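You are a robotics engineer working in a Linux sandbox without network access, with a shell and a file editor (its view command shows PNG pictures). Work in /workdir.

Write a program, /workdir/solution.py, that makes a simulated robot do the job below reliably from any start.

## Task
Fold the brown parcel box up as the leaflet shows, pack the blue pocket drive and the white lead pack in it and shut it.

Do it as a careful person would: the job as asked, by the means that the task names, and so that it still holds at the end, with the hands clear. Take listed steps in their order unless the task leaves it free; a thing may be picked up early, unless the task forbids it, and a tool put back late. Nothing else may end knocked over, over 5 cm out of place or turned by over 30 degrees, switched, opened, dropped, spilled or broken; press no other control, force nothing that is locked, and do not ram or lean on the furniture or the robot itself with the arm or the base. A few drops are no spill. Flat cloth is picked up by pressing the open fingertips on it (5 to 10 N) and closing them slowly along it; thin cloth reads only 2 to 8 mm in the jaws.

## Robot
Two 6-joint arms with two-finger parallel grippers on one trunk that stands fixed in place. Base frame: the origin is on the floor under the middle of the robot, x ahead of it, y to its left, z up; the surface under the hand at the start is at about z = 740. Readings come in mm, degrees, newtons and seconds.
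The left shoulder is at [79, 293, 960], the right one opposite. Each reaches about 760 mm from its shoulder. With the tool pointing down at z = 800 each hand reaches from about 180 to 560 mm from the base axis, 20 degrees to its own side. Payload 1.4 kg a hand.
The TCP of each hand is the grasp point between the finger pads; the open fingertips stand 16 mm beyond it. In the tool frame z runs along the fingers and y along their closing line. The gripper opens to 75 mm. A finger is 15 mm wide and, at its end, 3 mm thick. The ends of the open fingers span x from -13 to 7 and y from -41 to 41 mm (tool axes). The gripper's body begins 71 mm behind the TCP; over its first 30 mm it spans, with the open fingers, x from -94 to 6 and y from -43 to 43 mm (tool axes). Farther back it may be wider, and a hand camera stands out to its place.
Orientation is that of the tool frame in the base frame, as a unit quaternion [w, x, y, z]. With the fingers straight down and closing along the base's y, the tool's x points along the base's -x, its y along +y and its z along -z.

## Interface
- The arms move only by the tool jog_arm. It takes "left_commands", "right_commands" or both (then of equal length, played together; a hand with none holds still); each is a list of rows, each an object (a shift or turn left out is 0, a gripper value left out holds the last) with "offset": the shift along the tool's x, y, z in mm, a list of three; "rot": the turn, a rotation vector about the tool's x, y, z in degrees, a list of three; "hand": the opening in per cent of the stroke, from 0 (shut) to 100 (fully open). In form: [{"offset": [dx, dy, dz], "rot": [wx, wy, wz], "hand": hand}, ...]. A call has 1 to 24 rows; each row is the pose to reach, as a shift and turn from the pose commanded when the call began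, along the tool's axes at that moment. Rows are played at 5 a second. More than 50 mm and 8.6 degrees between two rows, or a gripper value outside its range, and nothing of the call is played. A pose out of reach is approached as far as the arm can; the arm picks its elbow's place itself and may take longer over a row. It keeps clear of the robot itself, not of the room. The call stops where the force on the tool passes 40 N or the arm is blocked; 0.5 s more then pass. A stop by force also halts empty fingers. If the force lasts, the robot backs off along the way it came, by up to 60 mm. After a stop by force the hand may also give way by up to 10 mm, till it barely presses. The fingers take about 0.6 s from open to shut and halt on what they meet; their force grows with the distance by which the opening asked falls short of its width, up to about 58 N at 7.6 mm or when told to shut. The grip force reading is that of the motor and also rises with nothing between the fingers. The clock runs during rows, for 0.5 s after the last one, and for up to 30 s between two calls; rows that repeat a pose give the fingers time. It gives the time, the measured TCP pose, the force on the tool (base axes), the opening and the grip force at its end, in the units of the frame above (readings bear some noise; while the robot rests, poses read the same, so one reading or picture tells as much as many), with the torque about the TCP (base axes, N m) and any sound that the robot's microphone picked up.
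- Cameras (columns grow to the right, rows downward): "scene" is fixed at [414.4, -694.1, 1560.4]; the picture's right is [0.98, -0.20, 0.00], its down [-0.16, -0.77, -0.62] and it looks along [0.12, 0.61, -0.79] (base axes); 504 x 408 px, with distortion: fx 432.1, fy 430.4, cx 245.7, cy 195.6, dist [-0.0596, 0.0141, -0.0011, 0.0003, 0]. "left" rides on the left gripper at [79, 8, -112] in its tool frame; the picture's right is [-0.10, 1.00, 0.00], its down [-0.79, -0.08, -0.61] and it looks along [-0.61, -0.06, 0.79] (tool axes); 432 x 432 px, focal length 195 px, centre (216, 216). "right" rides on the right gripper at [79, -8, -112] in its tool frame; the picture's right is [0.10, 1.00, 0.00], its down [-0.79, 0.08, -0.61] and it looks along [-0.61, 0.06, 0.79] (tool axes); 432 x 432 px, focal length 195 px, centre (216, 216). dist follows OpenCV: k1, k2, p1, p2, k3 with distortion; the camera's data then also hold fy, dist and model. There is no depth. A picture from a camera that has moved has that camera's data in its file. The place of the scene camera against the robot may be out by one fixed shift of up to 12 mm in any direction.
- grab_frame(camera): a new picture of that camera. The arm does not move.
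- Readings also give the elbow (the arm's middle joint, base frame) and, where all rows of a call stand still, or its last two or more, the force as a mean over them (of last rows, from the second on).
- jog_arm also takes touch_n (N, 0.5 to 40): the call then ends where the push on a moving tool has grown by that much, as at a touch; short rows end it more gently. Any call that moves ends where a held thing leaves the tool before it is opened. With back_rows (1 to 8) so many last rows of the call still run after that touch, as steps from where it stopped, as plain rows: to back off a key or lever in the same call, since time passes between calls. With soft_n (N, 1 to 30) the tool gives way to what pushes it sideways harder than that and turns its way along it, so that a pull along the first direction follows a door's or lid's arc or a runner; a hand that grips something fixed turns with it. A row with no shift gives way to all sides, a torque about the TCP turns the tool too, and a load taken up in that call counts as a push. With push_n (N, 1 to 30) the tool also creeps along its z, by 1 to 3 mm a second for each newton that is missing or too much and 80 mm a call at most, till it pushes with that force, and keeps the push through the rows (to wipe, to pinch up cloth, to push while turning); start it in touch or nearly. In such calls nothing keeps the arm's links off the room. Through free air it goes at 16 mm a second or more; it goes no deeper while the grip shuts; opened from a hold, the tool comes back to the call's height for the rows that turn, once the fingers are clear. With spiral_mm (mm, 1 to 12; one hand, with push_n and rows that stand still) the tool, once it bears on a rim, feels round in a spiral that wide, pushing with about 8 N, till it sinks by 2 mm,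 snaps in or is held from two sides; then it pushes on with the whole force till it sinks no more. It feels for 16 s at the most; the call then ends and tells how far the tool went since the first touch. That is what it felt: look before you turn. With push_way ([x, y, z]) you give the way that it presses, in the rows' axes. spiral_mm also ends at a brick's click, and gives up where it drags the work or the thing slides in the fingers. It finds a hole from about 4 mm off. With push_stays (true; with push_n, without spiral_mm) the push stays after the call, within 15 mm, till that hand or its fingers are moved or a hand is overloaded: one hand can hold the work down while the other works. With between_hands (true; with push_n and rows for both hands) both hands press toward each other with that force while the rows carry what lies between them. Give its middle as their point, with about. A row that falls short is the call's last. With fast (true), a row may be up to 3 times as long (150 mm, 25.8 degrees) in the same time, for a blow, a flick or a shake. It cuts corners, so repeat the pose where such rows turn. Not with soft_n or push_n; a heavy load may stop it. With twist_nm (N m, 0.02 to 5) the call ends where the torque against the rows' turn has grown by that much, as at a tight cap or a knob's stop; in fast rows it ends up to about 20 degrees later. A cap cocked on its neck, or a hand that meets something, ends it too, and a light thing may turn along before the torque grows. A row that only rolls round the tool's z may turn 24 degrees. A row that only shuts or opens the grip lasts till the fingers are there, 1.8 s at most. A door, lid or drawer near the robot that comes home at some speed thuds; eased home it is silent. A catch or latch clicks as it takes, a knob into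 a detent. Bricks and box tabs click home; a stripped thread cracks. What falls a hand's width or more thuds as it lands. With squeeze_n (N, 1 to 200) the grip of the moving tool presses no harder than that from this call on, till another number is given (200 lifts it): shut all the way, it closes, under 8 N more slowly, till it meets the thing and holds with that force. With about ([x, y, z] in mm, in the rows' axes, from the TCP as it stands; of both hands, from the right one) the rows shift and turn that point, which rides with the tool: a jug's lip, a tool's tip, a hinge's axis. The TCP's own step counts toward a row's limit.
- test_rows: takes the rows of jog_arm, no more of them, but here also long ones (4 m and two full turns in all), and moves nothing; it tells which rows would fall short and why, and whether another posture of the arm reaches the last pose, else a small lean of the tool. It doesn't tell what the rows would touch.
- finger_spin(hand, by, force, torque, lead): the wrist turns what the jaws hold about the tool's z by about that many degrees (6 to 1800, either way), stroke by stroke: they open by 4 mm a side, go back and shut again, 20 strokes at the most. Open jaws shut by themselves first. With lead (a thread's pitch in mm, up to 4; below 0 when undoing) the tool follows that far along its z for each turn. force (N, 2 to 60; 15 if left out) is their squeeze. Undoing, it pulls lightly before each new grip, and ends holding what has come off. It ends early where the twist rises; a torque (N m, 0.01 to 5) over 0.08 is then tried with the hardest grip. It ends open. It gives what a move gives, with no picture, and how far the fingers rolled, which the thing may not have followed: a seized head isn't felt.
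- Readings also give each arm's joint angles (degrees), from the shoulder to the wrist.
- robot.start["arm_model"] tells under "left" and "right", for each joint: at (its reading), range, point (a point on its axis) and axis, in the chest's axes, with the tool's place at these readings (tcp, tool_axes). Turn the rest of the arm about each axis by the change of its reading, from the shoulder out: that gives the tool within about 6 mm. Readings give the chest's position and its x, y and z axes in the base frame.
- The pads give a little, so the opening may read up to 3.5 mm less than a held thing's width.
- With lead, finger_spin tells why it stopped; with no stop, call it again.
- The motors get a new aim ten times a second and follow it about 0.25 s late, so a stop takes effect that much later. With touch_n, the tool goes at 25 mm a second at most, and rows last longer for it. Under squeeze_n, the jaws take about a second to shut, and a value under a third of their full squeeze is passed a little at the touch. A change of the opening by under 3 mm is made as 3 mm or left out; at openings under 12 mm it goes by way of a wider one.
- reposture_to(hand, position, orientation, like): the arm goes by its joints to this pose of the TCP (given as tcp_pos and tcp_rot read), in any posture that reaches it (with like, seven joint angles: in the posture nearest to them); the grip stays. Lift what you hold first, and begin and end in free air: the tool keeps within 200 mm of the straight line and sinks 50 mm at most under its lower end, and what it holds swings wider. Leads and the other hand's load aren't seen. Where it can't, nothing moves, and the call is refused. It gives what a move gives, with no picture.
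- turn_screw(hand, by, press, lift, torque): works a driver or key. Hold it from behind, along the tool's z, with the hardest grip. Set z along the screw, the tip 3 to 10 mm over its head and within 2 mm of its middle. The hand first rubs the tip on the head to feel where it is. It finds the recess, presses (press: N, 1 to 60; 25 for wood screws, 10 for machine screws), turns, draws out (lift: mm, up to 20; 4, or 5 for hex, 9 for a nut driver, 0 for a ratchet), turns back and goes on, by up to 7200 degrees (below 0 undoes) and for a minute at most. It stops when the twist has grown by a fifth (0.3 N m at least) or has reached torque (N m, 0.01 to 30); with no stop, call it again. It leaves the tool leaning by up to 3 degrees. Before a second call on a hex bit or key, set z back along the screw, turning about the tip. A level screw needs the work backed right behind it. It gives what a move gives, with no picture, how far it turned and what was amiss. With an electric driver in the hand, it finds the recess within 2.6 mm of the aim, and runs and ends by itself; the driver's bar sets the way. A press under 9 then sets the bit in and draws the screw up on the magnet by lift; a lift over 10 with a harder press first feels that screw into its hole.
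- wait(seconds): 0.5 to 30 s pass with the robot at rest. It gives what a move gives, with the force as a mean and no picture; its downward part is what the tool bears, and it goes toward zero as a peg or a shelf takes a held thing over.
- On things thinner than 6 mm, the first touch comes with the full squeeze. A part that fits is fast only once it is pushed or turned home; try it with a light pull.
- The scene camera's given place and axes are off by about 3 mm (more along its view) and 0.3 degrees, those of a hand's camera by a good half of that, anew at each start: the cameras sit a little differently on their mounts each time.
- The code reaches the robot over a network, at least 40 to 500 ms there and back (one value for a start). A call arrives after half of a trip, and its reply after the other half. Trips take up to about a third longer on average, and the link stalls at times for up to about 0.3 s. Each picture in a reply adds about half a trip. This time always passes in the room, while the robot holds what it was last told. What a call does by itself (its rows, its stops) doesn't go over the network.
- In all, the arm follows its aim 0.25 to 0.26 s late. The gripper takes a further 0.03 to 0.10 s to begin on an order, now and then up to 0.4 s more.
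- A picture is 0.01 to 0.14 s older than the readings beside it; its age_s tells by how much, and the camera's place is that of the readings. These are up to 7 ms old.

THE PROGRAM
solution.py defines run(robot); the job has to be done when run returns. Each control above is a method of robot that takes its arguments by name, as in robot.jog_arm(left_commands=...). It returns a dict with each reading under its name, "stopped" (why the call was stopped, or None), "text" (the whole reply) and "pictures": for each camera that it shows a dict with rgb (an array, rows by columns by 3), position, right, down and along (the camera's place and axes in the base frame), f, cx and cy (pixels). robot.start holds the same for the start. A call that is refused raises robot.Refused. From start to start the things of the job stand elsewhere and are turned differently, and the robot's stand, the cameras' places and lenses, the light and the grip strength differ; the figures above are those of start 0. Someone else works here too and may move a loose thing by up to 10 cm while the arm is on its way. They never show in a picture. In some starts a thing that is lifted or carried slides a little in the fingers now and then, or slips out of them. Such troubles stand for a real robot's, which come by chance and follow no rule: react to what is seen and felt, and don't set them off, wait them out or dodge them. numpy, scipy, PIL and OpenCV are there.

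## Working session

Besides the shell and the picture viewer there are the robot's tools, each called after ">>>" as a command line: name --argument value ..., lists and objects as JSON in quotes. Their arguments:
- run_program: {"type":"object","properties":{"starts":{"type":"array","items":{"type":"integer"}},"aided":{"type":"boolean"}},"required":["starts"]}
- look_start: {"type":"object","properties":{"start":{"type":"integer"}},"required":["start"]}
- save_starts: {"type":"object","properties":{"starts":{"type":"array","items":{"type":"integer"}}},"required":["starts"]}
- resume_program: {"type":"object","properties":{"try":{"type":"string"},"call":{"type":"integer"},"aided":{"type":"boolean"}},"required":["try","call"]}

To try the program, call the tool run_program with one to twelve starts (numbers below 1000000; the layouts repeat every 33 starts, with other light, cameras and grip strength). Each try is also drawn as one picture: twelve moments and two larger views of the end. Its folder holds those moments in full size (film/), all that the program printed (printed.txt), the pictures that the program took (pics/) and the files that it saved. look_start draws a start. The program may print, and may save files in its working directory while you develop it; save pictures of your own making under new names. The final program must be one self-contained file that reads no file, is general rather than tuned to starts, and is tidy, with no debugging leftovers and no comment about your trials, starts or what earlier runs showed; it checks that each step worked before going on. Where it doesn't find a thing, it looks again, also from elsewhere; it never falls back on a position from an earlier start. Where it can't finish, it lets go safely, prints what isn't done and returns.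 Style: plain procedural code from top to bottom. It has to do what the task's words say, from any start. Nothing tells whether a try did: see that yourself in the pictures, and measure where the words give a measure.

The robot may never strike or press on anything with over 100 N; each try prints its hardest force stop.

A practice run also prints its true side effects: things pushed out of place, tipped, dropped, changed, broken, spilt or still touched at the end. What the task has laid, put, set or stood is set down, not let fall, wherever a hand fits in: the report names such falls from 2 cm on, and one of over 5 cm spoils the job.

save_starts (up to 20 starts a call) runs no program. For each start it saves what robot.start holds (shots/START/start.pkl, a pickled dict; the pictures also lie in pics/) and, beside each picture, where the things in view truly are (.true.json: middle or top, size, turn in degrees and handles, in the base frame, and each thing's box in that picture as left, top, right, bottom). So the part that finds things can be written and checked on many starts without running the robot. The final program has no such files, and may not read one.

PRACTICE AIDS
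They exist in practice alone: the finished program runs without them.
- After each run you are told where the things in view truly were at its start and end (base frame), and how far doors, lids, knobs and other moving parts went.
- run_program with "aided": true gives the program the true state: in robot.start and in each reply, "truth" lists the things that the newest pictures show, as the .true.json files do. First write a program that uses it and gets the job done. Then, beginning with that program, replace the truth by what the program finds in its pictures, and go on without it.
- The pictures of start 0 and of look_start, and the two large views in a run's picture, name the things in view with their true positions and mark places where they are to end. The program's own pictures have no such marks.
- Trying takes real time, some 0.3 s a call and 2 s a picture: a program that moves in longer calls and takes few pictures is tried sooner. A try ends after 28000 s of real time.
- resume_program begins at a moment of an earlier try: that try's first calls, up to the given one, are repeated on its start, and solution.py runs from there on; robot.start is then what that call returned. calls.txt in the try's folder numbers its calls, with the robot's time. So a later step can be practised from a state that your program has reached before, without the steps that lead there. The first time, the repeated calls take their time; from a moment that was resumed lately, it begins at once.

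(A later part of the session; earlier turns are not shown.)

```bash
cd /workdir; cat p/x_dev.py p/x_cal14.py p/x_prim.py
```

```text
import pickle
S={}
RESUME=None
def begin(robot):
    S.update(robot=robot,last=robot.start,cmd={h:read_pose(robot.start,h) for h in HANDS},grip={h:100. for h in HANDS},log=[],calls=[],n=0)
    if RESUME: S.update(RESUME)
def rows(h,poses,grips):
    C=inv(S['cmd'][h]);out=[]
    for T,g in zip(poses,grips):
        D=C@T
        out.append({'offset':D[:3,3].tolist(),'rot':turn_vector(D[:3,:3]).tolist(),'hand':float(g)})
    return out
import re
def play(paths,grips={},**kw):
    n=max(len(p) for p in paths.values());P={};G={}
    for h,p in paths.items():
        P[h]=list(p)+[p[-1]]*(n-len(p));g=grips.get(h,S['grip'][h])
        G[h]=list(g)+[g[-1]]*(n-len(g)) if np.ndim(g) else [g]*n
    while True:
        Q={h:[S['cmd'][h]] for h in P};H={h:[] for h in P}
        for i in range(len(P[h])):
            m=max(len(line(Q[h][-1],P[h][i],49,8.5)) for h in P)
            for h in P:
                A=Q[h][-1];Q[h]+=[blend(A,P[h][i],(j+1)/m) for j in range(m)];H[h]+=[G[h][i]]*m
        P={h:Q[h][1:] for h in P};G=H
        r=S['robot'].jog_arm(**{h+'_commands':rows(h,P[h][:24],G[h][:24]) for h in P},**kw);S['last']=r
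        odd=[l for l in r['text'].split('\n') if 'reach' in l or 'stopped' in l or 'sound' in l or 'heard' in l or 'click' in l]
        if odd: print('  !!',r['time_s'],str(odd)[-150:])
        done=min(24,len(P[h]));slip=r['stopped'] and 'left the tool' in r['text']
        if slip: done=int(re.search(r'stopped in row (\d+)',r['text']).group(1))-1
        for h in paths:
            S['cmd'][h],S['grip'][h]=P[h][max(done-1,0)],G[h][max(done-1,0)]
            if r['stopped'] or 'out of reach' in r['text'] or 'push_n' in kw: S['cmd'][h]=read_pose(r,h)
            P[h],G[h]=P[h][done:],G[h][done:]
        note(r)
        if (r['stopped'] or 'out of reach' in r['text']) and not slip:
            if not S.get('lenient'): raise Failed('short')
            break
        if not P[h]: break
    return r
def note(r):
    S['n']+=1;S['calls'].append(dict(n=S['n'],cmd=dict(S['cmd']),grip=dict(S['grip']),r={k:v for k,v in r.items() if k!='pictures'}))
def sync(h):
    x,y,z,w=Rotation.from_matrix(S['cmd'][h][:3,:3]).as_quat()
    S['last']=S['robot'].reposture_to(hand=h,position=S['cmd'][h][:3,3].tolist(),orientation=[w,x,y,z],like=list(S['last'][h+'_joint angles']));note(S['last'])
def wait(t): S['last']=S['robot'].wait(seconds=t);note(S['last'])
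def line(A,B,mm=40,deg=8):
    d,a=apart(A,B);n=int(max(1,np.ceil(d/mm),np.ceil(a/deg)))
    return [blend(A,B,(i+1)/n) for i in range(n)]
def jline(h,A,B,mm=45,deg=8):
    qa,_=joints_for(h,A);qb,m=joints_for(h,B)
    if m<0: print('  unreachable',h,qb.round(),m)
    n=1
    while True:
        P=[A]+[chain(h,qa+(qb-qa)*(i+1)/n)[2] for i in range(n)]
        if all(d<=mm and a<=deg for d,a in (apart(u,v) for u,v in zip(P,P[1:]))): return P[1:]
        n+=1
def go(h,T,grip=None,**kw):
    p=jline(h,S['cmd'][h],T)
    return play({h:p+[p[-1]]},{h:grip} if grip is not None else {},**kw)
def slide(h,T,mm=10,deg=4,grip=None,**kw):
    p=line(S['cmd'][h],T,mm,deg)
    return play({h:p+[p[-1]]},{h:grip} if grip is not None else {},**kw)
def snap(cam,tag=''):
    r=S['robot'].grab_frame(camera=cam);note(r)
    S['log'].append(dict(cam=cam,tag=tag,pic=r['pictures'][cam],last={k:v for k,v in S['last'].items() if k not in('pictures',)},cmd=dict(S['cmd']),truth=r.get('truth')))
    return r['pictures'][cam]
def dump():
    pickle.dump(S['log'],open('log.pkl','wb'));pickle.dump(S['calls'],open('calls.pkl','wb'))
def thing(n,r=None):
    for t in (r or S['last'])['truth']:
        if t['name']==n: return t
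def box_true(r=None):
    t=thing('brown parcel box',r)
    return frame([t['centre'][0],t['centre'][1],740],turn(Z,t['yaw']))
def resync(h):
    d,a=apart(read_pose(S['last'],h),S['cmd'][h])
    if d>5 or a>1.5: print('  RESYNC',h,round(d),round(a));S['cmd'][h]=read_pose(S['last'],h)
FIT={'left':np.array([1.84, 0.5, -0.23, -1.1, 5.52, 2.01, -7.23, 3.35, -1.92, 0.23, -1.23, -0.16, 0.08, 0.11, -0.8, 0.99, -1.77]),
'right':np.array([0.38, 0.75, 0.05, 2.88, 1.69, 4.57, 13.4, -1.03, -1.8, 0.07, -1.14, -0.15, -0.15, -0.07, -0.31, -1.05, -2.59])}
def to_true(h,T): return true_pose(h,T,FIT[h])
def to_cmd(h,T,push=(0,0,0),where=(-3,0,TIP)):
    C,m=command_for(h,T,FIT[h],push,where)
    if m<0: print('  UNREACH',h,joints_for(h,T)[0].round(),m)
    return C
def tipT(p,R,off=(0,0,TIP)): return frame(np.asarray(p,float)-R@np.array(off,float),R)
def tgo(h,T,grip=None): return go(h,to_cmd(h,T),grip)
def tpath(h,Ts,mm=10,deg=4):
    out=[];A=S['cmd'][h]
    for T in Ts:
        C=to_cmd(h,T);out+=line(A,C,mm,deg);A=C
    return out+[out[-1]]
def trun(h,Ts,mm=10,deg=4,grip=None,**kw): return play({h:tpath(h,Ts,mm,deg)},{h:grip} if grip is not None else {},**kw)
SHORT={'right side':'side+','left side':'side-','right front ear':'fear+','left front ear':'fear-','right back ear':'bear+','left back ear':'bear-','front wall':'front','wall top':'top','inner wall':'inner','back wall':'back','lid':'lid','lid flap':'flap','right lid wing':'wing+','left lid wing':'wing-'}
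def angles_true(r=None):
    return {SHORT[t['name'][17:]]:t['now'] for t in (r or S['last'])['truth'] if 'now' in t}
def rep(tag,h,B,off=(0,0,TIP)):
    r=S['last'];T=to_true(h,read_pose(r,h));C=to_true(h,S['cmd'][h]);b=thing('brown parcel box')
    print(S['n'],tag,h[0],'tip',at(inv(B)@T,off).round(1),'cmd',at(inv(B)@C,off).round(1),'F',(B[:3,:3].T@r[h+'_contact_force']).round(1),'gap',r[h+'_finger_gap'],b and (*b['centre'],b['yaw'],b['tilt']),{k:v for k,v in angles_true().items() if abs(v)>1})
np.set_printoptions(suppress=True,linewidth=200)
import sys
class Quiet:
    def __init__(s): s.f=open('out.txt','w')
    def write(s,t): s.f.write(t);s.f.flush()
    def flush(s): pass
_q=Quiet();_p=print
def print(*a,**k): _p(*a,file=_q,**k)
def cs(a): return np.array([np.cos(np.radians(a)),0,np.sin(np.radians(a))])
CREASE={'side+':((84,0),0,49),'side-':((-84,0),180,49),'wing+':((79.4,220),0,40.6),'wing-':((-79.4,220),180,40.6),'flap':((0,283.5),90,40),
 'inner':((0,-137.3),-90,46.7),'front':((0,-81.6),-90,49),'back':((0,81.6),90,49)}
DRY=lambda:'dry_box' in type(S['robot']).__dict__
class K:
    def __init__(k,h,name,cam):
        k.h,k.name=h,name;p,yaw,k.L=CREASE[name];k.B=box_true()@frame((*p,0),turn(Z,yaw))
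        k.c=np.sign(k.B[:3,1]@np.array(cam,float));k.s=np.sign(tool_axes(-Z,k.c*Y)[0,1]);k.th=angles_true().get(name,0)
    def T(k,p,a,y):
        "tip point p (crease frame), roll a, y: offset of that point from the middle towards outside"
        R=turn(Y,-a)@tool_axes(-Z,k.c*Y);k.off=(-3,k.s*y,TIP)
        return k.B@tipT(p,R,k.off)
    def rep(k,tag): rep(tag,k.h,k.B,k.off)
def steps(h,Ts,gaps,press=0,k=None,**kw):
    press=np.broadcast_to(press,len(Ts))
    return play({h:[to_cmd(h,T,-Z*f,(-3,-k.s*max(g,20)*.5 if k else 0,TIP)) for T,f,g in zip(Ts,press,np.broadcast_to(gaps,len(Ts)))]},{h:[float(np.clip(g/.75,0,100)) for g in gaps]},**kw)
def drag(h,x,y,yaw,cam):
    B=box_true();R=B[:3,:3]@tool_axes(-Z,np.sign(B[:3,1]@np.array(cam,float))*Y)
    D=inv(B)@tipT(at(B,(0,40,0)),R);G=frame((x,y,740),turn(Z,yaw));up=lambda z:frame((0,0,z))
    tgo(h,up(60)@B@D,100);trun(h,[up(10)@B@D,up(2)@B@D],mm=20);rep('press',h,B)
    G1=frame(G[:3,3],B[:3,:3]);G1[:3,3]+=at(G,D[:3,3])-at(G1,D[:3,3])
    trun(h,[up(2)@B@D]*2+[up(2)@G1@D],mm=12,push_n=5);rep('dragged',h,G);trun(h,[up(30)@G1@D],mm=30);sync(h);rep('sync',h,G)
    if DRY(): S['robot'].dry_box(*G1[:2,3],np.degrees(np.arctan2(B[1,0],B[0,0])))
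    B=box_true();G=frame(B[:3,3],G[:3,:3]);G[:3,3]+=at(B,D[:3,3])-at(G,D[:3,3]);trun(h,[up(10)@B@D,up(2)@B@D],mm=20)
    Ts=[up(3)@B@D]*2+line(up(3)@B@D,up(3)@G@D,deg=4)+[up(3)@G@D]*3
    steps(h,Ts,[75],[5]+[10]*(len(Ts)-3)+[5,0]);rep('turned',h,G);trun(h,[up(60)@G@D],mm=30)
    if DRY(): S['robot'].dry_box(x,y,yaw)
def pinned(k,top=38,sq=14,N=15,final=None):
    h=k.h;th=k.th;b=float(np.clip(67-k.L*np.cos(np.radians(th)),8,k.L+7))
    if th<4: b=10
    g0=b+k.L*np.cos(np.radians(th));g=min(g0+7,75);p=np.array([-b,0,3.]);a0=-3
    trun(h,[k.T(p+Z*(15+k.L*np.sin(np.radians(th))),a0,-g/2)],grip=g/.75,mm=40,deg=8)
    path=tpath(h,[k.T(p+Z*4,a0,-g/2),k.T(p-Z,a0,-g/2)],mm=15)
    play({h:path+[to_cmd(h,k.T(p,a0,-g/2),-Z*f,(-3,-k.s*g*.4,TIP)) for f in (N/2,N,N)]});k.rep('down b=%d'%b)
    hh=k.L*np.sin(np.radians(th))-g0*np.sin(np.radians(a0))-1.5
    def gap(a):
        t=np.arange(th,180.);e=np.stack([b+k.L*np.cos(np.radians(t)),k.L*np.sin(np.radians(t))-1.5],1)
        i=np.argmin(np.abs(e@[-np.sin(np.radians(a)),np.cos(np.radians(a))]-hh)+(t>100+a)*99)
        return e[i]@[np.cos(np.radians(a)),np.sin(np.radians(a))]
    steps(h,[k.T(p,a0,-gap(a0)/2)]*4,[gap(a0)-12],N,k,squeeze_n=sq);k.rep('squeezed')
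    A=list(np.linspace(a0,top,int((top-a0)/5.5)+2)[1:])
    G=[gap(a) for a in A]
    gend=max(b*.55,G[-1]-25) if not final else b*.8
    if th>35: A+=[top]*3;G+=list(np.linspace(G[-1],gend,4)[1:])
    A+=[top];G+=[G[-1]]
    steps(h,[k.T(p,a,-g/2) for a,g in zip(A,G)],[max(g-12,gend) for g in G],N,k,squeeze_n=sq);k.rep('rolled')
    if final:
        A=[];G=[]
        for t in np.linspace(130,final,8):
            e=32*cs(t)+1.5*cs(t-90)+(b,0,-1.5);A.append(min(top,np.degrees(np.arctan2(e[2],e[0]))));G.append(np.linalg.norm(e))
        A+=A[-1:];G+=G[-1:]
        steps(h,[k.T(p,a,-g/2) for a,g in zip(A,G)],G,N,k);k.rep('flat')
        A=A[::-1];G=G[::-1]
        steps(h,[k.T(p,a,-g/2) for a,g in zip(A,G)],G,N,k)
    G=list(np.linspace(G[-1],75,7)[1:]);A=list(np.linspace(top,top-20,7)[1:])
    Ts=[k.T(p,a,-g/2) for a,g in zip(A,G)];G+=[75]*3
    Ts+=[k.T(p+Z*z,a,-37.5) for z,a in ((4,top-20),(25,top-26),(55,top-32))]
    steps(h,Ts,G,[N,N*.85,N*.7,N*.55,N*.4,N*.2,0,0,0],k);k.rep('up');resync(h)
def carry(h,name,cam,x,y,yaw,along=0):
    k=K(h,name,cam);B=box_true();G=frame((x,y,740),turn(Z,yaw))@inv(B);c=np.array([30*np.cos(np.radians(k.th)),along,0])
    trun(h,[k.T(c+Z*90,0,0)],grip=50,mm=40,deg=8);trun(h,[k.T(c+Z*28,0,0)],mm=25)
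    A=k.T((0,along,28),0,0);steps(h,[A]*4,[0],squeeze_n=200);k.rep('pinch')
    trun(h,[frame(Z*2)@A,frame(Z*2)@G@A,G@A],mm=20,deg=4);steps(h,[G@A]*3,[35]);trun(h,[frame(Z*60)@G@A],mm=30);k.rep('carried')
    if DRY(): S['robot'].dry_box(x,y,yaw)
```

```bash
cd /workdir; cat p/x_two.py p/x_front.py p/x_lid.py
```

```text
def axes(h,B,lean,roll=0,yaw=0):
    "box-frame tool axes: closing along x, camera to the hand's own side, leaning that way; roll: top towards +x"
    out=Y*np.sign(B[1,1])*SIDE[h]
    return turn(Y,roll)@turn(Z,yaw)@turn(cross(Z,out),lean)@tool_axes(-Z,out)
def fpose(B,p,R,gap=0,way=X,cx=4):
    return B@tipT(p,R,(cx,np.sign(R[:,1]@way)*gap/2,TIP))
def path(h,B,pts,mm=40,deg=8,hold=1,**kw):
    "pts: (pose, gap, push in box frame)"
    P=[];G=[];A=S['cmd'][h];g0=S['grip'][h]
    for T,g,f in pts:
        C=to_cmd(h,T,B[:3,:3]@np.array(f,float));g=float(np.clip(g/.75,0,100));seg=line(A,C,mm,deg)
        P+=seg;G+=list(np.linspace(g0,g,len(seg)+1)[1:]);A=C;g0=g
    return play({h:P+[P[-1]]*hold},{h:G+[G[-1]]*hold},**kw)
O=np.zeros(3)
def hold(h,p,lean=33,N=20,R=None):
    B=box_true();R=axes(h,B,lean) if R is None else R;p=np.array([*p,3.])
    tgo(h,fpose(B,p+Z*90,R),0)
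    path(h,B,[(fpose(B,p+Z*z,R),0,-Z*f) for z,f in ((50,0),(15,0),(4,0),(0,0),(0,N/2),(0,N))]);rep('hold',h,B,(4,0,TIP))
    S['held',h]=(B,p,R)
def unhold(h,up=90):
    B,p,R=S['held',h];path(h,B,[(fpose(B,p+Z*z,R),0,O) for z in (0,5,up)])
def park(h,B=None):
    tgo(h,tipT((330,300*SIDE[h]-50,930),tool_axes(-Z,-X)))
def push_side(h,sx,y,th0,th1,r=38,lean=25):
    B=box_true();R=axes(h,B,lean);c=np.array([84*sx,y,1.5]);way=-X*sx
    def pt(t,k=1):
        d=np.array([sx*np.cos(np.radians(t)),0,np.sin(np.radians(t))]);n=np.array([sx*np.sin(np.radians(t)),0,-np.cos(np.radians(t))])
        p=c+r*d+1.5*n
        if t<117: p=c+49*d+1.5*n+11*(way*-.45-Z*.89)
        f=min(t-th0+8,60)*.0066/(np.interp(t,[110,125],[49,r])/1000)*k
        return fpose(B,p,R,6,way),0,-n*max(f,0)+way*np.interp(t,[90,115,135],[1,2,0])*k
    T0=pt(th0)[0];sh=lambda v:frame(B[:3,:3]@v)
    tgo(h,sh(-way*12+Z*50)@T0,0)
    path(h,B,[(sh(-way*10)@T0,0,O)],mm=20);off=(4,np.sign(R[:,1]@way)*3,TIP)
    path(h,B,[pt(t) for t in np.linspace(th0,122,7)],hold=2);rep('122',h,B,off);print('   want',at(inv(B)@pt(122)[0],off).round(1))
    path(h,B,[pt(t) for t in np.linspace(128,th1,7)],hold=3);rep('pushed',h,B,off);print('   want',at(inv(B)@pt(th1)[0],off).round(1))
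    back=[pt(t,k) for t,k in zip(np.linspace(th1,85,8)[1:],np.linspace(.8,0,7))]
    path(h,B,back+[(sh(-way*8)@back[-1][0],0,O),(sh(-way*8+Z*50)@back[-1][0],0,O)]);rep('back',h,B,off)
def clamp(h,sx,y,th=85,lean=30,N=12,r=24):
    B=box_true();R=axes(h,B,lean,sx*(90-th));d=np.array([sx*np.cos(np.radians(th)),0,np.sin(np.radians(th))]);p=np.array([84*sx,y,1.5])+r*d
    tgo(h,fpose(B,p+d*70,R,cx=-3),50)
    path(h,B,[(fpose(B,p+d*z,R,cx=-3),37,O) for z in (30,0)],mm=30)
    path(h,B,[(fpose(B,p,R,cx=-3),0,O)],hold=3,squeeze_n=200)
    path(h,B,[(fpose(B,p,R,cx=-3),0,-Z*f) for f in (N/2,N)]);rep('clamp',h,B,(-3,0,TIP))
    S['held',h]=(B,p,R,d)
def unclamp(h):
    B,p,R,d=S['held',h];path(h,B,[(fpose(B,p+d*z,R,cx=-3),g,O) for z,g in ((0,0),(0,20),(0,37),(0,37),(70,37))])
def ear(h,sx,sy,top=174,r=35,z=28,lean=25,roll=0,th=85):
    ph0=angles_true().get(('f' if sy<0 else 'b')+'ear'+'-+'[sx>0],-30);B=box_true();R=axes(h,B,lean,roll);c=np.array([(84+45*np.cos(np.radians(th)))*sx,78.3*sy,z]);sh=lambda v:frame(B[:3,:3]@v)
    def pt(t,k=1):
        s,co=np.sin(np.radians(t)),np.cos(np.radians(t));d=np.array([-sx*s,sy*co,0]);n=np.array([sx*co,sy*s,0])
        p=c+r*d+n*(1.5+max(co,0)*13+abs(s)*12)
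        gap=min(75,max(20,abs(c[0])+1.5-p[0]*sx+np.interp(t,[110,140],[20,0]))) if t<140 else abs(c[0])+1.5-p[0]*sx
        f=np.interp(t,[0,90,130,145],[0,2,2.4,0])*k
        return fpose(B,p,R,gap,-X*sx,-3),gap,-n*f
    T0=pt(ph0-18)[0]
    tgo(h,sh(Z*50)@T0,20/.75);path(h,B,[(T0,20,O)],mm=30)
    off=lambda w:(-3,np.sign(R[:,1]@X*sx*w)*S['grip'][h]*.375,TIP)
    path(h,B,[pt(t) for t in np.linspace(ph0,50,6)]);rep('ear50',h,B,off(-1))
    path(h,B,[pt(t) for t in np.linspace(60,95,4)]);rep('ear95',h,B,off(-1))
    path(h,B,[pt(t) for t in np.linspace(105,top,8)],hold=3,squeeze_n=20);rep('ear',h,B,off(-1));print('   want',at(inv(B)@pt(top)[0],off(-1)).round(1),pt(top)[1])
    back=[pt(t,0) for t in np.linspace(top,70,7)[1:]]
    path(h,B,back+[(sh(Z*50)@back[-1][0],back[-1][1],O)]);rep('back',h,B,off(-1))
def away(h):
    B=box_true();tgo(h,fpose(B,(0,-130*SIDE[h],110),axes(h,B,22)))
def ydir(t): return np.array([0,-np.cos(np.radians(t)),np.sin(np.radians(t))])
def chainpt(a1,a2,s):
    t=a1+2*a2;h1=np.array([0,-81.6,1.5]);h2=h1+49*ydir(a1);h3=h2+6.7*ydir(a1+a2)
    return h1,(h2+h3)/2,h3+s*ydir(t)+1.5*ydir(t-90),t
def moment(a): return .0068*min(a,9+.44*(a-9))
def statics(p,h1,h2,m1,m2):
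    A=np.array([[(p-h)[2],-(p-h)[1]] for h in (h1,h2)])/1000
    w=.004;f=np.linalg.solve(A.T@A+w*w*np.eye(2),A.T@[m1,m2]);return np.array([0,*f])
def faxes(lean): return turn(X,lean)@tool_axes(-Z,X)
def front_lift(h,x=8):
    B=box_true();R=faxes(12);e=np.array([x,-184,0.]);P=lambda p:fpose(B,p,R,75,-Y,-2);off=(-2,np.sign(R[:,1]@-Y)*37.5,TIP)
    tgo(h,P(e-Y*9+Z*60),100)
    path(h,B,[(P(e-Y*9+Z*z),75,-Z*f) for z,f in ((20,0),(5,0),(0,3))]);rep('down',h,B,off)
    path(h,B,[(P(e),75,-Z*3+Y*f) for f in (0,3,6)],hold=2);rep('edge',h,B,off)
    pts=[]
    for a in (0,1,2,4,7,10,14,18,22,26,30):
        p=chainpt(a,a/3,46.7)[2];pts.append((P(p+X*x),75,Y*(5 if a<12 else 4)+Z*min(a/4,1.5)))
    path(h,B,pts);rep('lifted',h,B,off)
    path(h,B,[(P(p+X*x-Y*d+Z*z),75,O) for d,z in ((5,-5),(25,-12),(45,-12))]);rep('free',h,B,off)
def front_roll(h,x=8):
    B=box_true();a0=angles_true()['front'];pts=[]
    def pt(a1,a2,lean,s=32,gap=None,k=1):
        h1,h2,p,t=chainpt(a1,a2,s);c=p
        if t<90: c=chainpt(a1,a2,46.7)[2];p=c-Z*14
        f=statics(c,h1,h2,moment(a1)*min(1,(a1-a0)/20),moment(a2))*k
        f=f+unit(h1-c)*np.interp(t,[60,110],[4,0])*k
        p=p+X*x-Y*(np.interp(t,[90,120],[2,0]));p[2]=max(p[2],7)
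        if gap is None: gap=0
        elif gap=='wall':
            gap=(p[1]+83.1)/np.cos(np.radians(lean));f=Z*moment(a2)/s*1000*np.cos(np.radians(t))
        return fpose(B,p,faxes(lean),gap,Y,-2),gap,f
    def rp(tag):
        off=(-2,np.sign(faxes(0)[:,1]@Y)*S['grip'][h]*.375,TIP);rep(tag,h,B,off);print('    want',at(inv(B)@pts[-1][0],off).round(1),round(pts[-1][1],1),pts[-1][2].round(1))
    T=pt(a0,1,25)[0];sh=lambda v:frame(B[:3,:3]@v)
    tgo(h,sh(-Y*15+Z*30)@T,0);path(h,B,[(sh(-Y*12)@T,0,O)],mm=8)
    pts=[pt(a0,0,25)]*2+[pt(a,max(0,a-a0)/2.4,25,gap=np.interp(a,[30,54],[0,60])) for a in np.linspace(a0,54,11)];path(h,B,pts);rp('t90')
    pts=[pt(a,b,25,gap=60) for a,b in zip(np.linspace(60,82,7),np.linspace(20,32,7))];path(h,B,pts);rp('t150')
    pts=[pt(83,b,25,gap=60) for b in np.linspace(35,50,6)];path(h,B,pts);rp('t183')
    pts=[pt(85,b,l,gap=55) for b,l in zip(np.linspace(52,60,4),np.linspace(24,20,4))];path(h,B,pts);rp('t205')
    pts=[pt(88,b,l,gap='wall') for b,l in zip(np.linspace(62,70,4),np.linspace(19,15,4))];path(h,B,pts,squeeze_n=30);rp('t228')
    pts=[pt(90,b,l,s,gap='wall') for b,l,s in zip(np.linspace(72,84,6),np.linspace(13,0,6),np.linspace(33,38,6))];path(h,B,pts,hold=3);rp('t258')
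    def low(gap,z,lean=0,f=0): return fpose(B,(x,-83.1+gap,z),faxes(lean),gap,Y,-2),gap,-Z*f
    pts=[low(g,z,0,f) for g,z,f in ((22,12,2),(27,9,4),(28,6,6),(28,4,8),(28,4,2))];path(h,B,pts,hold=2);rp('low')
    pts=[low(g,4.5) for g in np.linspace(25,9.7,4)];pts[-1]=(pts[-1][0],0,O);path(h,B,pts,hold=5,squeeze_n=200);rp('squeeze');print(S['last']['left_grasp_force'])
    pts=[low(g,5) for g in (20,30,45,60)];path(h,B,pts,hold=2);rp('open')
    path(h,B,[(sh(Z*70)@pts[-1][0],60,O)]);rp('up')
def bdir(t): return np.array([0,np.cos(np.radians(t)),np.sin(np.radians(t))])
def lidpt(a1,a2,s,out=1.5):
    h1=np.array([0,81.6,1.5]);h2=h1+49*bdir(a1);t=a1+a2
    return h1,h2,h2+s*bdir(t)+out*bdir(t-90)
def lidforce(p,h1,h2,m1,m2): return statics(p,h1,h2,-m1,-m2)
def lid_lift(h,top=60,x=0):
    B=box_true();pts=[];R=faxes(-42);off=(-2,np.sign(R[:,1]@Y)*37.5,TIP);f0=57 if DRY() else angles_true()['flap']
    P=lambda p:fpose(B,p+X*x,R,75,Y,-2)
    def pt(t,k=1,d=0):
        p=lidpt(t*.52,t*.48,152.9,0)[2]+7*bdir(t+f0)+1.5*bdir(t+f0-90)
        return P(p+Y*d),75,(-Y*np.interp(t,[16,60],[4,3])+Z*np.interp(t,[0,6,20,35],[0,1.2,1.2,0]))*k
    def rp(tag): rep(tag,h,B,off);print('    want',at(inv(B)@pts[-1][0],off).round(1),pts[-1][2].round(1))
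    tgo(h,frame(Z*70)@pt(0,0,45)[0],100)
    pts=[(frame(Z*15)@pt(0,0,35)[0],75,O),pt(0,0,20),pt(0,0,8),pt(0,0),pt(0,.5),pt(0)];path(h,B,pts,hold=2,mm=25);rp('edge')
    pts=[pt(t) for t in [1,2,4,7]+list(np.linspace(10,top,12))];path(h,B,pts);rp('lifted')
    T=pts[-1][0];sh=lambda v:frame(B[:3,:3]@v)
    path(h,B,[(sh(Y*d+Z*z)@T,75,O) for d,z in ((4,-3),(50,-35),(125,-80))]);rp('free')
def lid_sweep(h,top=100,x=0):
    B=box_true();A=angles_true();b0,l0=A['back'],A['lid'];pts=[];off=(-2,np.sign(faxes(0)[:,1]@Y)*37.5,TIP)
    if DRY(): b0,l0=6,8
    sh=lambda v:frame(B[:3,:3]@v)
    def pt(a1,a2,k=1):
        t=a1+a2;h1,h2,c=lidpt(a1,a2,154.4,1.5);p=c-30*bdir(max(t,40))
        m=lambda a,a0:min(moment(a),.0068*max(a-a0,0))
        f=bdir(max(t,40)+90)*(m(a1,b0)/.165+.2)*k
        return fpose(B,p+X*x,faxes(np.clip(t-125,-50,-10)),75,Y,-2),75,f
    def rp(tag): rep(tag,h,B,off);print('    want',at(inv(B)@pts[-1][0],off).round(1),pts[-1][2].round(1))
    T=pt(b0,l0)[0];tgo(h,sh(Y*70+Z*50)@T,100);path(h,B,[(sh(Y*60+Z*5)@T,75,O),(T,75,O)],mm=20)
    b1,l1=top*.56,top*.44;ang=lambda u:(b0+(b1-b0)*u,l0+(l1-l0)*u)
    pts=[pt(*ang(u)) for u in np.linspace(0,.4,7)];path(h,B,pts);rp('half')
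    pts=[pt(*ang(u)) for u in np.linspace(.46,1,10)];path(h,B,pts);rp('top')
    pts=[pt(b1*u,l1*u,k) for u,k in zip(np.linspace(1,.4,8)[1:],np.linspace(.8,0,7))];path(h,B,pts);rp('back')
    path(h,B,[(sh(bdir(40)*d+Y*10)@pts[-1][0],75,O) for d in (0,70)]);rp('off')
    if not DRY() and angles_true()['back']<12: raise Failed('lid')
def lid_shut(h,go=True,x=0):
    B=box_true();A=angles_true();b0,l0=A['back'],A['lid']
    if DRY() or not go: b0,l0=32,0
    t0=b0+l0;pts=[]
    def pt(t,k=1,d=0):
        a1=np.interp(t,[t0,102],[b0,90.5]);a2=t-a1;s=np.interp(t,[70,105],[125,66]);gap=np.interp(t,[100,125],[0,75])
        h1,h2,p=lidpt(a1,a2,s,1.5+d+np.interp(t,[30,70],[18,0]))
        f=bdir(t+90)*np.interp(t,[t0,t0+20,100,110],[0,.7,1,2.5])*k
        lean=np.interp(t,[120,152,168,180],[-50,-35,-25,-22.5])
        return fpose(B,p+X*x,faxes(lean)@turn(Y,np.interp(t,[70,120],[-15,0])),gap,-Y,-2),gap,f
    def rp(tag): rep(tag,h,B,(-2,np.sign(faxes(0)[:,1]@-Y)*S['grip'][h]*.375,TIP))
    S['pt']=pt;S['rp']=rp
    if not go: return
    T=pt(t0,0,8)[0];sh=lambda v:frame(B[:3,:3]@v);tgo(h,sh(Y*100+Z*90)@T,0);path(h,B,[(sh(Y*70+Z*10)@T,0,O),(T,0,O)],mm=25)
    for a,b in ((t0,70),(70,105),(105,125),(125,140),(140,150)):
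        pts=[pt(t) for t in np.linspace(a,b,int((b-a)/4)+2)[1:]];path(h,B,pts);rp('t%d'%b)
    S['pt']=pt;S['rp']=rp
def both(B,pts,hold=1,**kw):
    P={h:[to_cmd(h,T,B[:3,:3]@np.array(f,float)) for T,g,f in p] for h,p in pts.items()}
    return play({h:P[h]+[P[h][-1]]*hold for h in P},{h:[g/.75 for T,g,f in p] for h,p in pts.items()},**kw)
def back_up(h,top=84,x=0):
    B=box_true();f0=57 if DRY() else angles_true()['flap'];pts=[]
    def pt(a,gap=0,s=19):
        l=min(a*.25,10);t=a+l;f=np.interp(a,[0,30,top],[f0,45,25]);p=lidpt(a,l,152.9,0)[2]+s*bdir(t+f)+X*x
        return fpose(B,p,faxes(t+f-90)@turn(Y,-TILT),0,Y,-2),gap,(bdir(t+90)*.8+bdir(t)*2)*min(a/15,1)*(gap==0)
    def rp(tag): rep(tag,h,B,(-2,0,TIP));print('    want',at(inv(B)@pts[-1][0],(-2,0,TIP)).round(1),pts[-1][2].round(1))
    tgo(h,pt(0,30,90)[0],40);pts=[pt(0,30,s) for s in (45,19)];path(h,B,pts,mm=25);rp('over')
    path(h,B,[pt(0,0)],hold=3,squeeze_n=200);rp('pinch')
    pts=[pt(t) for t in np.linspace(3,45,8)];path(h,B,pts);rp('45')
    pts=[pt(t) for t in np.linspace(50,top,8)];path(h,B,pts,hold=2);rp('top')
    pts=[pt(t) for t in np.linspace(top,36,8)[1:]];path(h,B,pts);rp('back')
    pts=[pt(36,g,s) for g,s in ((15,19),(40,19),(40,19),(40,70))];path(h,B,pts);rp('off');resync(h)
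TILT=25
```

```bash
cd /workdir; for e in e1 e6 e7 e8 e9 e10 e11 e12 e13 e14 e15 x_end; do echo "## $e"; cat p/$e.py; done; cat b.sh bd.sh rs.sh o.sh o2.sh dry.py tr.py
```

```text
## e1
def run(robot):
    begin(robot);B=box_true();rng=np.random.default_rng(int(B[0,3]))
    home=dict(S['cmd'])
    for h in HANDS:
        o='right' if h=='left' else 'left'
        go(o,frame([250,420*SIDE[o],950],turn(Z,20*SIDE[o])@tool_axes(-Z,-X)))
        k=0
        while k<22:
            p=at(B,[rng.uniform(-110,110),rng.uniform(-120,200),rng.uniform(50,130)])
            a=rng.uniform(0,360)
            R=turn([np.cos(np.radians(a)),np.sin(np.radians(a)),0],rng.uniform(0,40))@turn(Z,rng.uniform(-150,150))@tool_axes(-Z,-X)
            T=frame(p,R);q,m=joints_for(h,T)
            cam=at(T,[79,0,-112]);look=cam+ (R@[-.2,0,1])*(cam[2]-740)/-(R@[-.2,0,1])[2]
            lb=at(inv(B),look)
            if m<8 or cam[2]<830 or abs(lb[0])>100 or not -130<lb[1]<250 or at(T,WRIST_IN_TOOL)[0]>500 or p[0]<300 or abs(q[0])>65: continue
            path=jline(h,S['cmd'][h],T)
            if min(P[2,3] for P in path)<780: continue
            go(h,T,grip=100 if k%2 else 0);snap(h);k+=1
    dump()
## e6
def run(robot):
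    begin(robot);h='right';sync(h);trun(h,[frame(Z*40)@to_true(h,S['cmd'][h])],mm=30)
    carry(h,'side-',-Y,390,-80,180)
    tgo(h,fpose(box_true(),(60,90,120),axes(h,box_true(),20)))
    hold('left',(0,-68))
    push_side(h,1,55,64,149);snap('scene')
    ear(h,1,1,ph0=0);ear(h,-1,1);snap('scene')
    unhold('left');tgo('left',fpose(box_true(),(0,-130,110),axes('left',box_true(),22)))
    hold(h,(0,68))
    ear('left',1,-1,ph0=0);ear('left',-1,-1,lean=25,roll=8);snap('scene');snap('left');snap('right')
## e7
def run(robot):
    begin(robot);h='right'
    S['held',h]=(frame((395,-80,740),turn(Z,180)),np.array([0,68,3.]),axes(h,frame((0,0,0),turn(Z,180)),30))
    ear('left',-1,-1,lean=25,roll=5,ph0=0);ear('left',1,-1,ph0=0);snap('left')
    unhold(h);tgo(h,fpose(box_true(),(0,130,110),axes(h,box_true(),22)))
    hold('left',(0,-55))
    ear(h,1,1,ph0=0);ear(h,-1,1,ph0=0);snap('scene');snap('left');snap('right')
## e8
def run(robot):
    begin(robot);L,R='left','right'
    S['held',L]=(box_true(),np.array([0,-70,3.]),axes(L,box_true(),33))
    push_side(R,1,55,82,166);push_side(R,-1,55,88,160);snap('scene')
    unhold(L);away(R);away(L)
    clamp(R,1,63);ear(L,1,-1);unclamp(R);away(R);away(L)
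    clamp(R,-1,63);ear(L,-1,-1,lean=27,roll=12);unclamp(R);away(R);away(L)
    clamp(L,1,-46);ear(R,1,1);unclamp(L);away(L);away(R)
    clamp(L,-1,-46,th=86,lean=38);ear(R,-1,1,th=86);unclamp(L);away(L);away(R)
    snap('scene');snap('left');snap('right')
    hold(R,(0,45))
    front_lift(L);front_roll(L);snap('scene');snap('left');snap('right')
## e9
def run(robot):
    begin(robot);L,R='left','right'
    trun(L,[frame(Z*20)@to_true(L,S['cmd'][L])])
    front_roll(L);snap('scene');snap('left');snap('right')
## e10
import re
def run(robot):
    begin(robot);S['lenient']=1;B=frame((400,-60,820),turn(Z,180));L,R='left','right'
    def test(A,RB,xb,zb,tag,gl=0):
        far=fpose(B,(xb,200,zb),RB,cx=-2);near=fpose(B,(xb,0,zb),RB,cx=-2)
        go(R,far,100);go(L,A,gl)
        for both in (0,1):
            kw=dict(left_commands=rows(L,[A],[gl])) if both else {}
            r=robot.test_rows(right_commands=rows(R,[near],[100]),**kw);m=re.findall(r'row 1: ([^;]*); short by ([\d.]+)',r['text']);print(tag,'test',both,m)
        for both,g in ((0,100),(1,100),(0,0)):
            P=line(far,near,10);r=play({R:P,**({L:[A]*len(P)} if both else {})},{R:g})
            print(tag,'real',both,g,at(inv(B)@read_pose(r,R),(-2,0,16)).round());S['cmd'][R]=far;sync(R);S['cmd'][L]=A;sync(L)
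    test(fpose(B,(0,0,0),axes(L,B,30),cx=-2),axes(R,B,15),0,0,'out')
    test(fpose(B,(0,0,0),axes(L,B,25),cx=-2),axes(R,B,23),33,35,'out2')
    test(fpose(B,(0,0,0),faxes(0),cx=-2),axes(R,B,30),0,0,'front',40)
## e11
def tabpos():
    a=angles_true();t=np.cumsum([a['front'],a['top'],a['inner']]);return (np.array([0,-81.6,1.5])+49*ydir(t[0])+6.7*ydir(t[1])+49.7*ydir(t[2]))[1:].round(2)
def run(robot):
    begin(robot);L,R='left','right';B=box_true();x=8
    def rp(tag): rep(tag,L,B,(-2,np.sign(faxes(0)[:,1]@Y)*S['last']['left_finger_gap']/2,TIP));print('   grip',S['last']['left_grasp_force'],tabpos())
    def low(gap,z,lean=0,f=0,fy=0,g=None): return fpose(B,(x,-83.1+gap,z),faxes(lean),gap,Y,-2),gap if g is None else g,-Z*f+Y*fy
    path(L,B,[low(28,8,0,-3)],hold=2,squeeze_n=200);rp('raise')
    path(L,B,[low(g,9) for g in (24,20,16)]+[low(9.7,9,g=0)],hold=5);rp('squeeze')
    path(L,B,[low(9.7,9,0,f,g=0) for f in (8,16,24)],hold=3);rp('down')
    path(L,B,[low(9.7,9,0,24,-f,g=0) for f in (3,6)],hold=3);rp('down-y')
    path(L,B,[low(9.7,9,0,16,-6,g=12.5)],hold=4);rp('12.5')
    path(L,B,[low(9.7,7,0,10,-6,g=0)],hold=4);rp('again')
    path(L,B,[low(g,6) for g in (13,20,30,45)],hold=2);rp('open')
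## e12
def tabpos():
    a=angles_true();t=np.cumsum([a['front'],a['top'],a['inner']]);return (np.array([0,-81.6,1.5])+49*ydir(t[0])+6.7*ydir(t[1])+49.7*ydir(t[2]))[1:].round(2)
def run(robot):
    begin(robot);L,R='left','right';B=box_true();x=8
    def rp(tag): rep(tag,L,B,(-2,0,TIP));print('   grip',S['last']['left_grasp_force'],tabpos())
    trun(L,[frame(Z*70)@to_true(L,S['cmd'][L])],mm=30);rp('up')
    R0=faxes(0);P=lambda z,f:(fpose(B,(x,-76,z),R0,0,Y,-2),0,-Z*f)
    path(L,B,[P(70,0)],hold=3)
    path(L,B,[P(58,0),P(54,0),P(53,5)],hold=3);rp('5')
    for f in (10,15,20,28): path(L,B,[P(52,f)],hold=3);rp(str(f))
    path(L,B,[P(52,0),P(90,0)]);rp('up');S['held',R]=(B,np.array([0,45,3.]),axes(R,B,33));unhold(R);away(R);away(L);snap('left');snap('right');snap('scene')
## e13
def run(robot):
    begin(robot);L,R='left','right'
    for name,cam in (('wing+',(0,-1,0)),('wing-',(0,-1,0))):
        k=K(R,name,cam);tgo(R,k.T((0,0,100),0,0),100)
        for i in range(6):
            k=K(R,name,cam)
            if k.th>84: break
            pinned(k,final=174 if k.th>45 else None)
        snap('right')
    snap('scene')
## e14
def run(robot):
    begin(robot);L,R='left','right'
    S['held',L]=(box_true(),np.array([0,-30,3.]),axes(L,box_true(),33));unhold(L,120)
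    B=box_true();R0=faxes(52);P=lambda z,f,y=-77:(fpose(B,(0,y,z),R0,0,Y,-2),0,-Z*f+Y*f*.3)
    tgo(L,P(100,0)[0],0);path(L,B,[P(65,0),P(56,0),P(52,5),P(52,10)],hold=2);rep('strip',L,B,(-2,0,TIP))
    lid_shut(R);B=box_true();f0=angles_true().get('flap',57)
    path(L,B,[P(52,0),P(60,0,-85),P(75,0,-115)])
    def tuck(t,a,d=0):
        p=lidpt(90.5,t-90.5,152.9,0)[2]+28*bdir(t+a)+(3.5+d)*bdir(t+a-90)
        return fpose(B,p,R0,0,Y,-2),0,bdir(t+a+90)*max(a-f0,0)*.13
    path(L,B,[P(125,0,-125),tuck(150,f0,12)]+[tuck(150,a) for a in np.linspace(f0,80,5)],hold=2);rep('tuck',L,B,(-2,0,TIP))
    path(L,B,[tuck(150,a) for a in np.linspace(85,108,5)],hold=2);rep('tuck',L,B,(-2,0,TIP))
    snap('scene');snap('left');snap('right')
    T=np.linspace(152,169,9);both(B,{L:[tuck(t,108) for t in T],R:[S['pt'](t) for t in T]},hold=2);rep('tucked',L,B,(-2,0,TIP));S['rp']('tucked')
    path(L,B,[P(60,0,-80),P(80,0,-120)])
    for t in (173,177,181):
        path(R,B,[S['pt'](t-2),S['pt'](t)],hold=2);S['rp']('t%d'%t)
    T=S['pt'](180)[0]
    path(R,B,[(T,75,O)]+[(frame(B[:3,:3]@(Z*z+Y*y))@T,75,O) for z,y in ((3,4),(30,15),(150,60))],mm=15,hold=3);rep('off',R,B,(-2,0,TIP));wait(20);rep('off',R,B,(-2,0,TIP))
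    snap('scene');snap('left');snap('right')
## e15
def run(robot):
    begin(robot);L,R='left','right'
    B=box_true();R0=faxes(52);P=lambda z,f,y=-77:(fpose(B,(0,y,z),R0,0,Y,-2),0,-Z*f+Y*f*.3)
    lid_shut(R,False);f0=angles_true().get('flap',57)
    path(L,B,[P(52,0),P(60,0,-85),P(75,0,-115)])
    def tuck(t,a,d=0):
        p=lidpt(90.5,t-90.5,152.9,0)[2]+28*bdir(t+a)+(3.5+d)*bdir(t+a-90)
        return fpose(B,p,R0,0,Y,-2),0,bdir(t+a+90)*max(a-f0,0)*.13
    path(L,B,[P(125,0,-125),tuck(150,f0,12)]+[tuck(150,a) for a in np.linspace(f0,80,5)],hold=2);rep('tuck',L,B,(-2,0,TIP))
    path(L,B,[tuck(150,a) for a in np.linspace(85,108,5)],hold=2);rep('tuck',L,B,(-2,0,TIP))
    snap('scene');snap('left');snap('right')
    T=np.linspace(152,169,9);both(B,{L:[tuck(t,108) for t in T],R:[S['pt'](t) for t in T]},hold=2);rep('tucked',L,B,(-2,0,TIP));S['rp']('tucked')
    path(L,B,[P(60,0,-80),P(80,0,-120)])
    for t in (173,177,181):
        path(R,B,[S['pt'](t-2),S['pt'](t)],hold=2);S['rp']('t%d'%t)
    T=S['pt'](180)[0]
    path(R,B,[(T,75,O)]+[(frame(B[:3,:3]@(Z*z+Y*y))@T,75,O) for z,y in ((3,4),(30,15),(150,60))],mm=15,hold=3);rep('off',R,B,(-2,0,TIP));wait(20);rep('off',R,B,(-2,0,TIP))
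    snap('scene');snap('left');snap('right')
## x_end
_run=run
def run(robot):
    try: _run(robot)
    except Exception:
        import traceback;print(traceback.format_exc())
    dump()
#!/bin/bash
cd /workdir; for f in "$@"; do cat p/$f.py; echo; echo; done > solution.py; python3 -m py_compile solution.py
#!/bin/bash
# bd.sh parts : dev build + dry run
cd /workdir; ./b.sh a_motion b_model x_dev x_res x_cal14 x_prim x_two x_front x_lid "$@" x_end; python3 dry.py 14 | tail -8; grep -n "UNREACH\|unreach\|Trace\|Error" /tmp/dry/out.txt | head
#!/bin/bash
# rs.sh RUN n : write x_res for my call number n, print the try's call number to resume at
cd /workdir; t=$(python3 res.py $1 $2); grep " $t s" runs/$1*/calls.txt
#!/bin/bash
cd /workdir; ./last.sh "$@" | cut -c1-300 | grep -v "^right_\|^chest\|^left joints\|ear50\|ear95\|clamp" | sed "s/'//g; s/\.0, /,/g; s/: /:/g; s/  */ /g" | head -${N:-70}
#!/bin/bash
cd /workdir; N=${N:-90} ./o.sh "$@" 2>/dev/null | grep -v "want\|squeezed" | sed -E 's/(bear[+-]|fear[+-]|side[+-]|front|top|inner):-?[0-9.]*,? *//g'
import sys,os,pickle,copy,importlib.util,numpy as np
from tr import start,truth
from scipy.spatial.transform import Rotation
os.makedirs('/tmp/dry',exist_ok=True)
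i=int(sys.argv[1]);st=start(i);st['truth']=list(truth(i).values())
spec=importlib.util.spec_from_file_location('sol','/workdir/solution.py');os.chdir('/tmp/dry')
M=importlib.util.module_from_spec(spec);spec.loader.exec_module(M)
class Robot:
    class Refused(Exception): pass
    def __init__(s):
        s.start=st;s.r=dict(st);s.T={h:M.read_pose(st,h) for h in M.HANDS};s.t=0;s.n=0
    def reply(s):
        for h,T in s.T.items():
            x,y,z,w=Rotation.from_matrix(T[:3,:3]).as_quat();s.r[h+'_tcp_pos']=T[:3,3].tolist();s.r[h+'_tcp_rot']=[w,x,y,z]
        s.r['text']='';s.r['time_s']=s.t;s.n+=1;return dict(s.r)
    def jog_arm(s,**k):
        for h in M.HANDS:
            rows=k.get(h+'_commands')
            if not rows: continue
            assert len(rows)<=24;A=s.T[h];prev=A
            for r in rows:
                T=A@M.frame(r['offset'],M.turn(r['rot'],1));d,a=M.apart(prev,T);assert d<=50 and a<=8.6,(d,a);prev=T
                q,m=M.joints_for(h,T)
                if m<0: print('DRY reach',s.n,h,q.round(),round(m))
                if T[0,3]>600: print('DRY far',s.n,h,T[:3,3].round())
            s.T[h]=prev;s.r[h+'_finger_gap']=rows[-1]['hand']*.75;n=len(rows)
        s.t+=n*.2+.7;return s.reply()
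    def dry_box(s,x,y,yaw):
        for t in s.r['truth']:
            if t['name']=='brown parcel box': t['centre']=[x,y,741];t['yaw']=yaw
    def reposture_to(s,**k): return s.reply()
    def test_rows(s,**k): return s.reply()
    def grab_frame(s,camera): return s.reply()
    def wait(s,seconds): s.t+=seconds;return s.reply()
R=Robot()
if hasattr(M,'RESUME') and M.RESUME: R.T=dict(M.RESUME['cmd']);R.r.update(pickle.load(open('/tmp/res_reply.pkl','rb')));R.start=R.reply()
import io,contextlib
b=io.StringIO()
with contextlib.redirect_stdout(b): M.run(R)
L=b.getvalue().splitlines();print('\n'.join(L[:14]),len(L))
print('dry: calls',R.n,'time',round(R.t))
import json,pickle,numpy as np
def truth(i):
    T={}
    for c in ('scene','left','right'):
        for t in json.load(open(f'shots/{i}/pics/000_{c}.true.json'))['things']: T.setdefault(t['name'],t)
    return T
def start(i): return pickle.load(open(f'shots/{i}/start.pkl','rb'))
if __name__=='__main__':
  names=set()
  for i in range(33):
    T=truth(i);s=start(i);names|=set(T)
    b=T['brown parcel box'];d=T.get('blue pocket drive',{});w=T.get('white lead pack',{})
    print(i,b['centre'],b['size'],b['yaw'],T.get('brown parcel box inside',{}).get('size'),'|',d.get('centre'),d.get('size'),d.get('yaw'),'|',w.get('centre'),w.get('size'),w.get('yaw'),'|',s['chest position'],np.round(s['pictures']['scene']['position']),s['pictures']['scene']['f'])
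  print(names)
```

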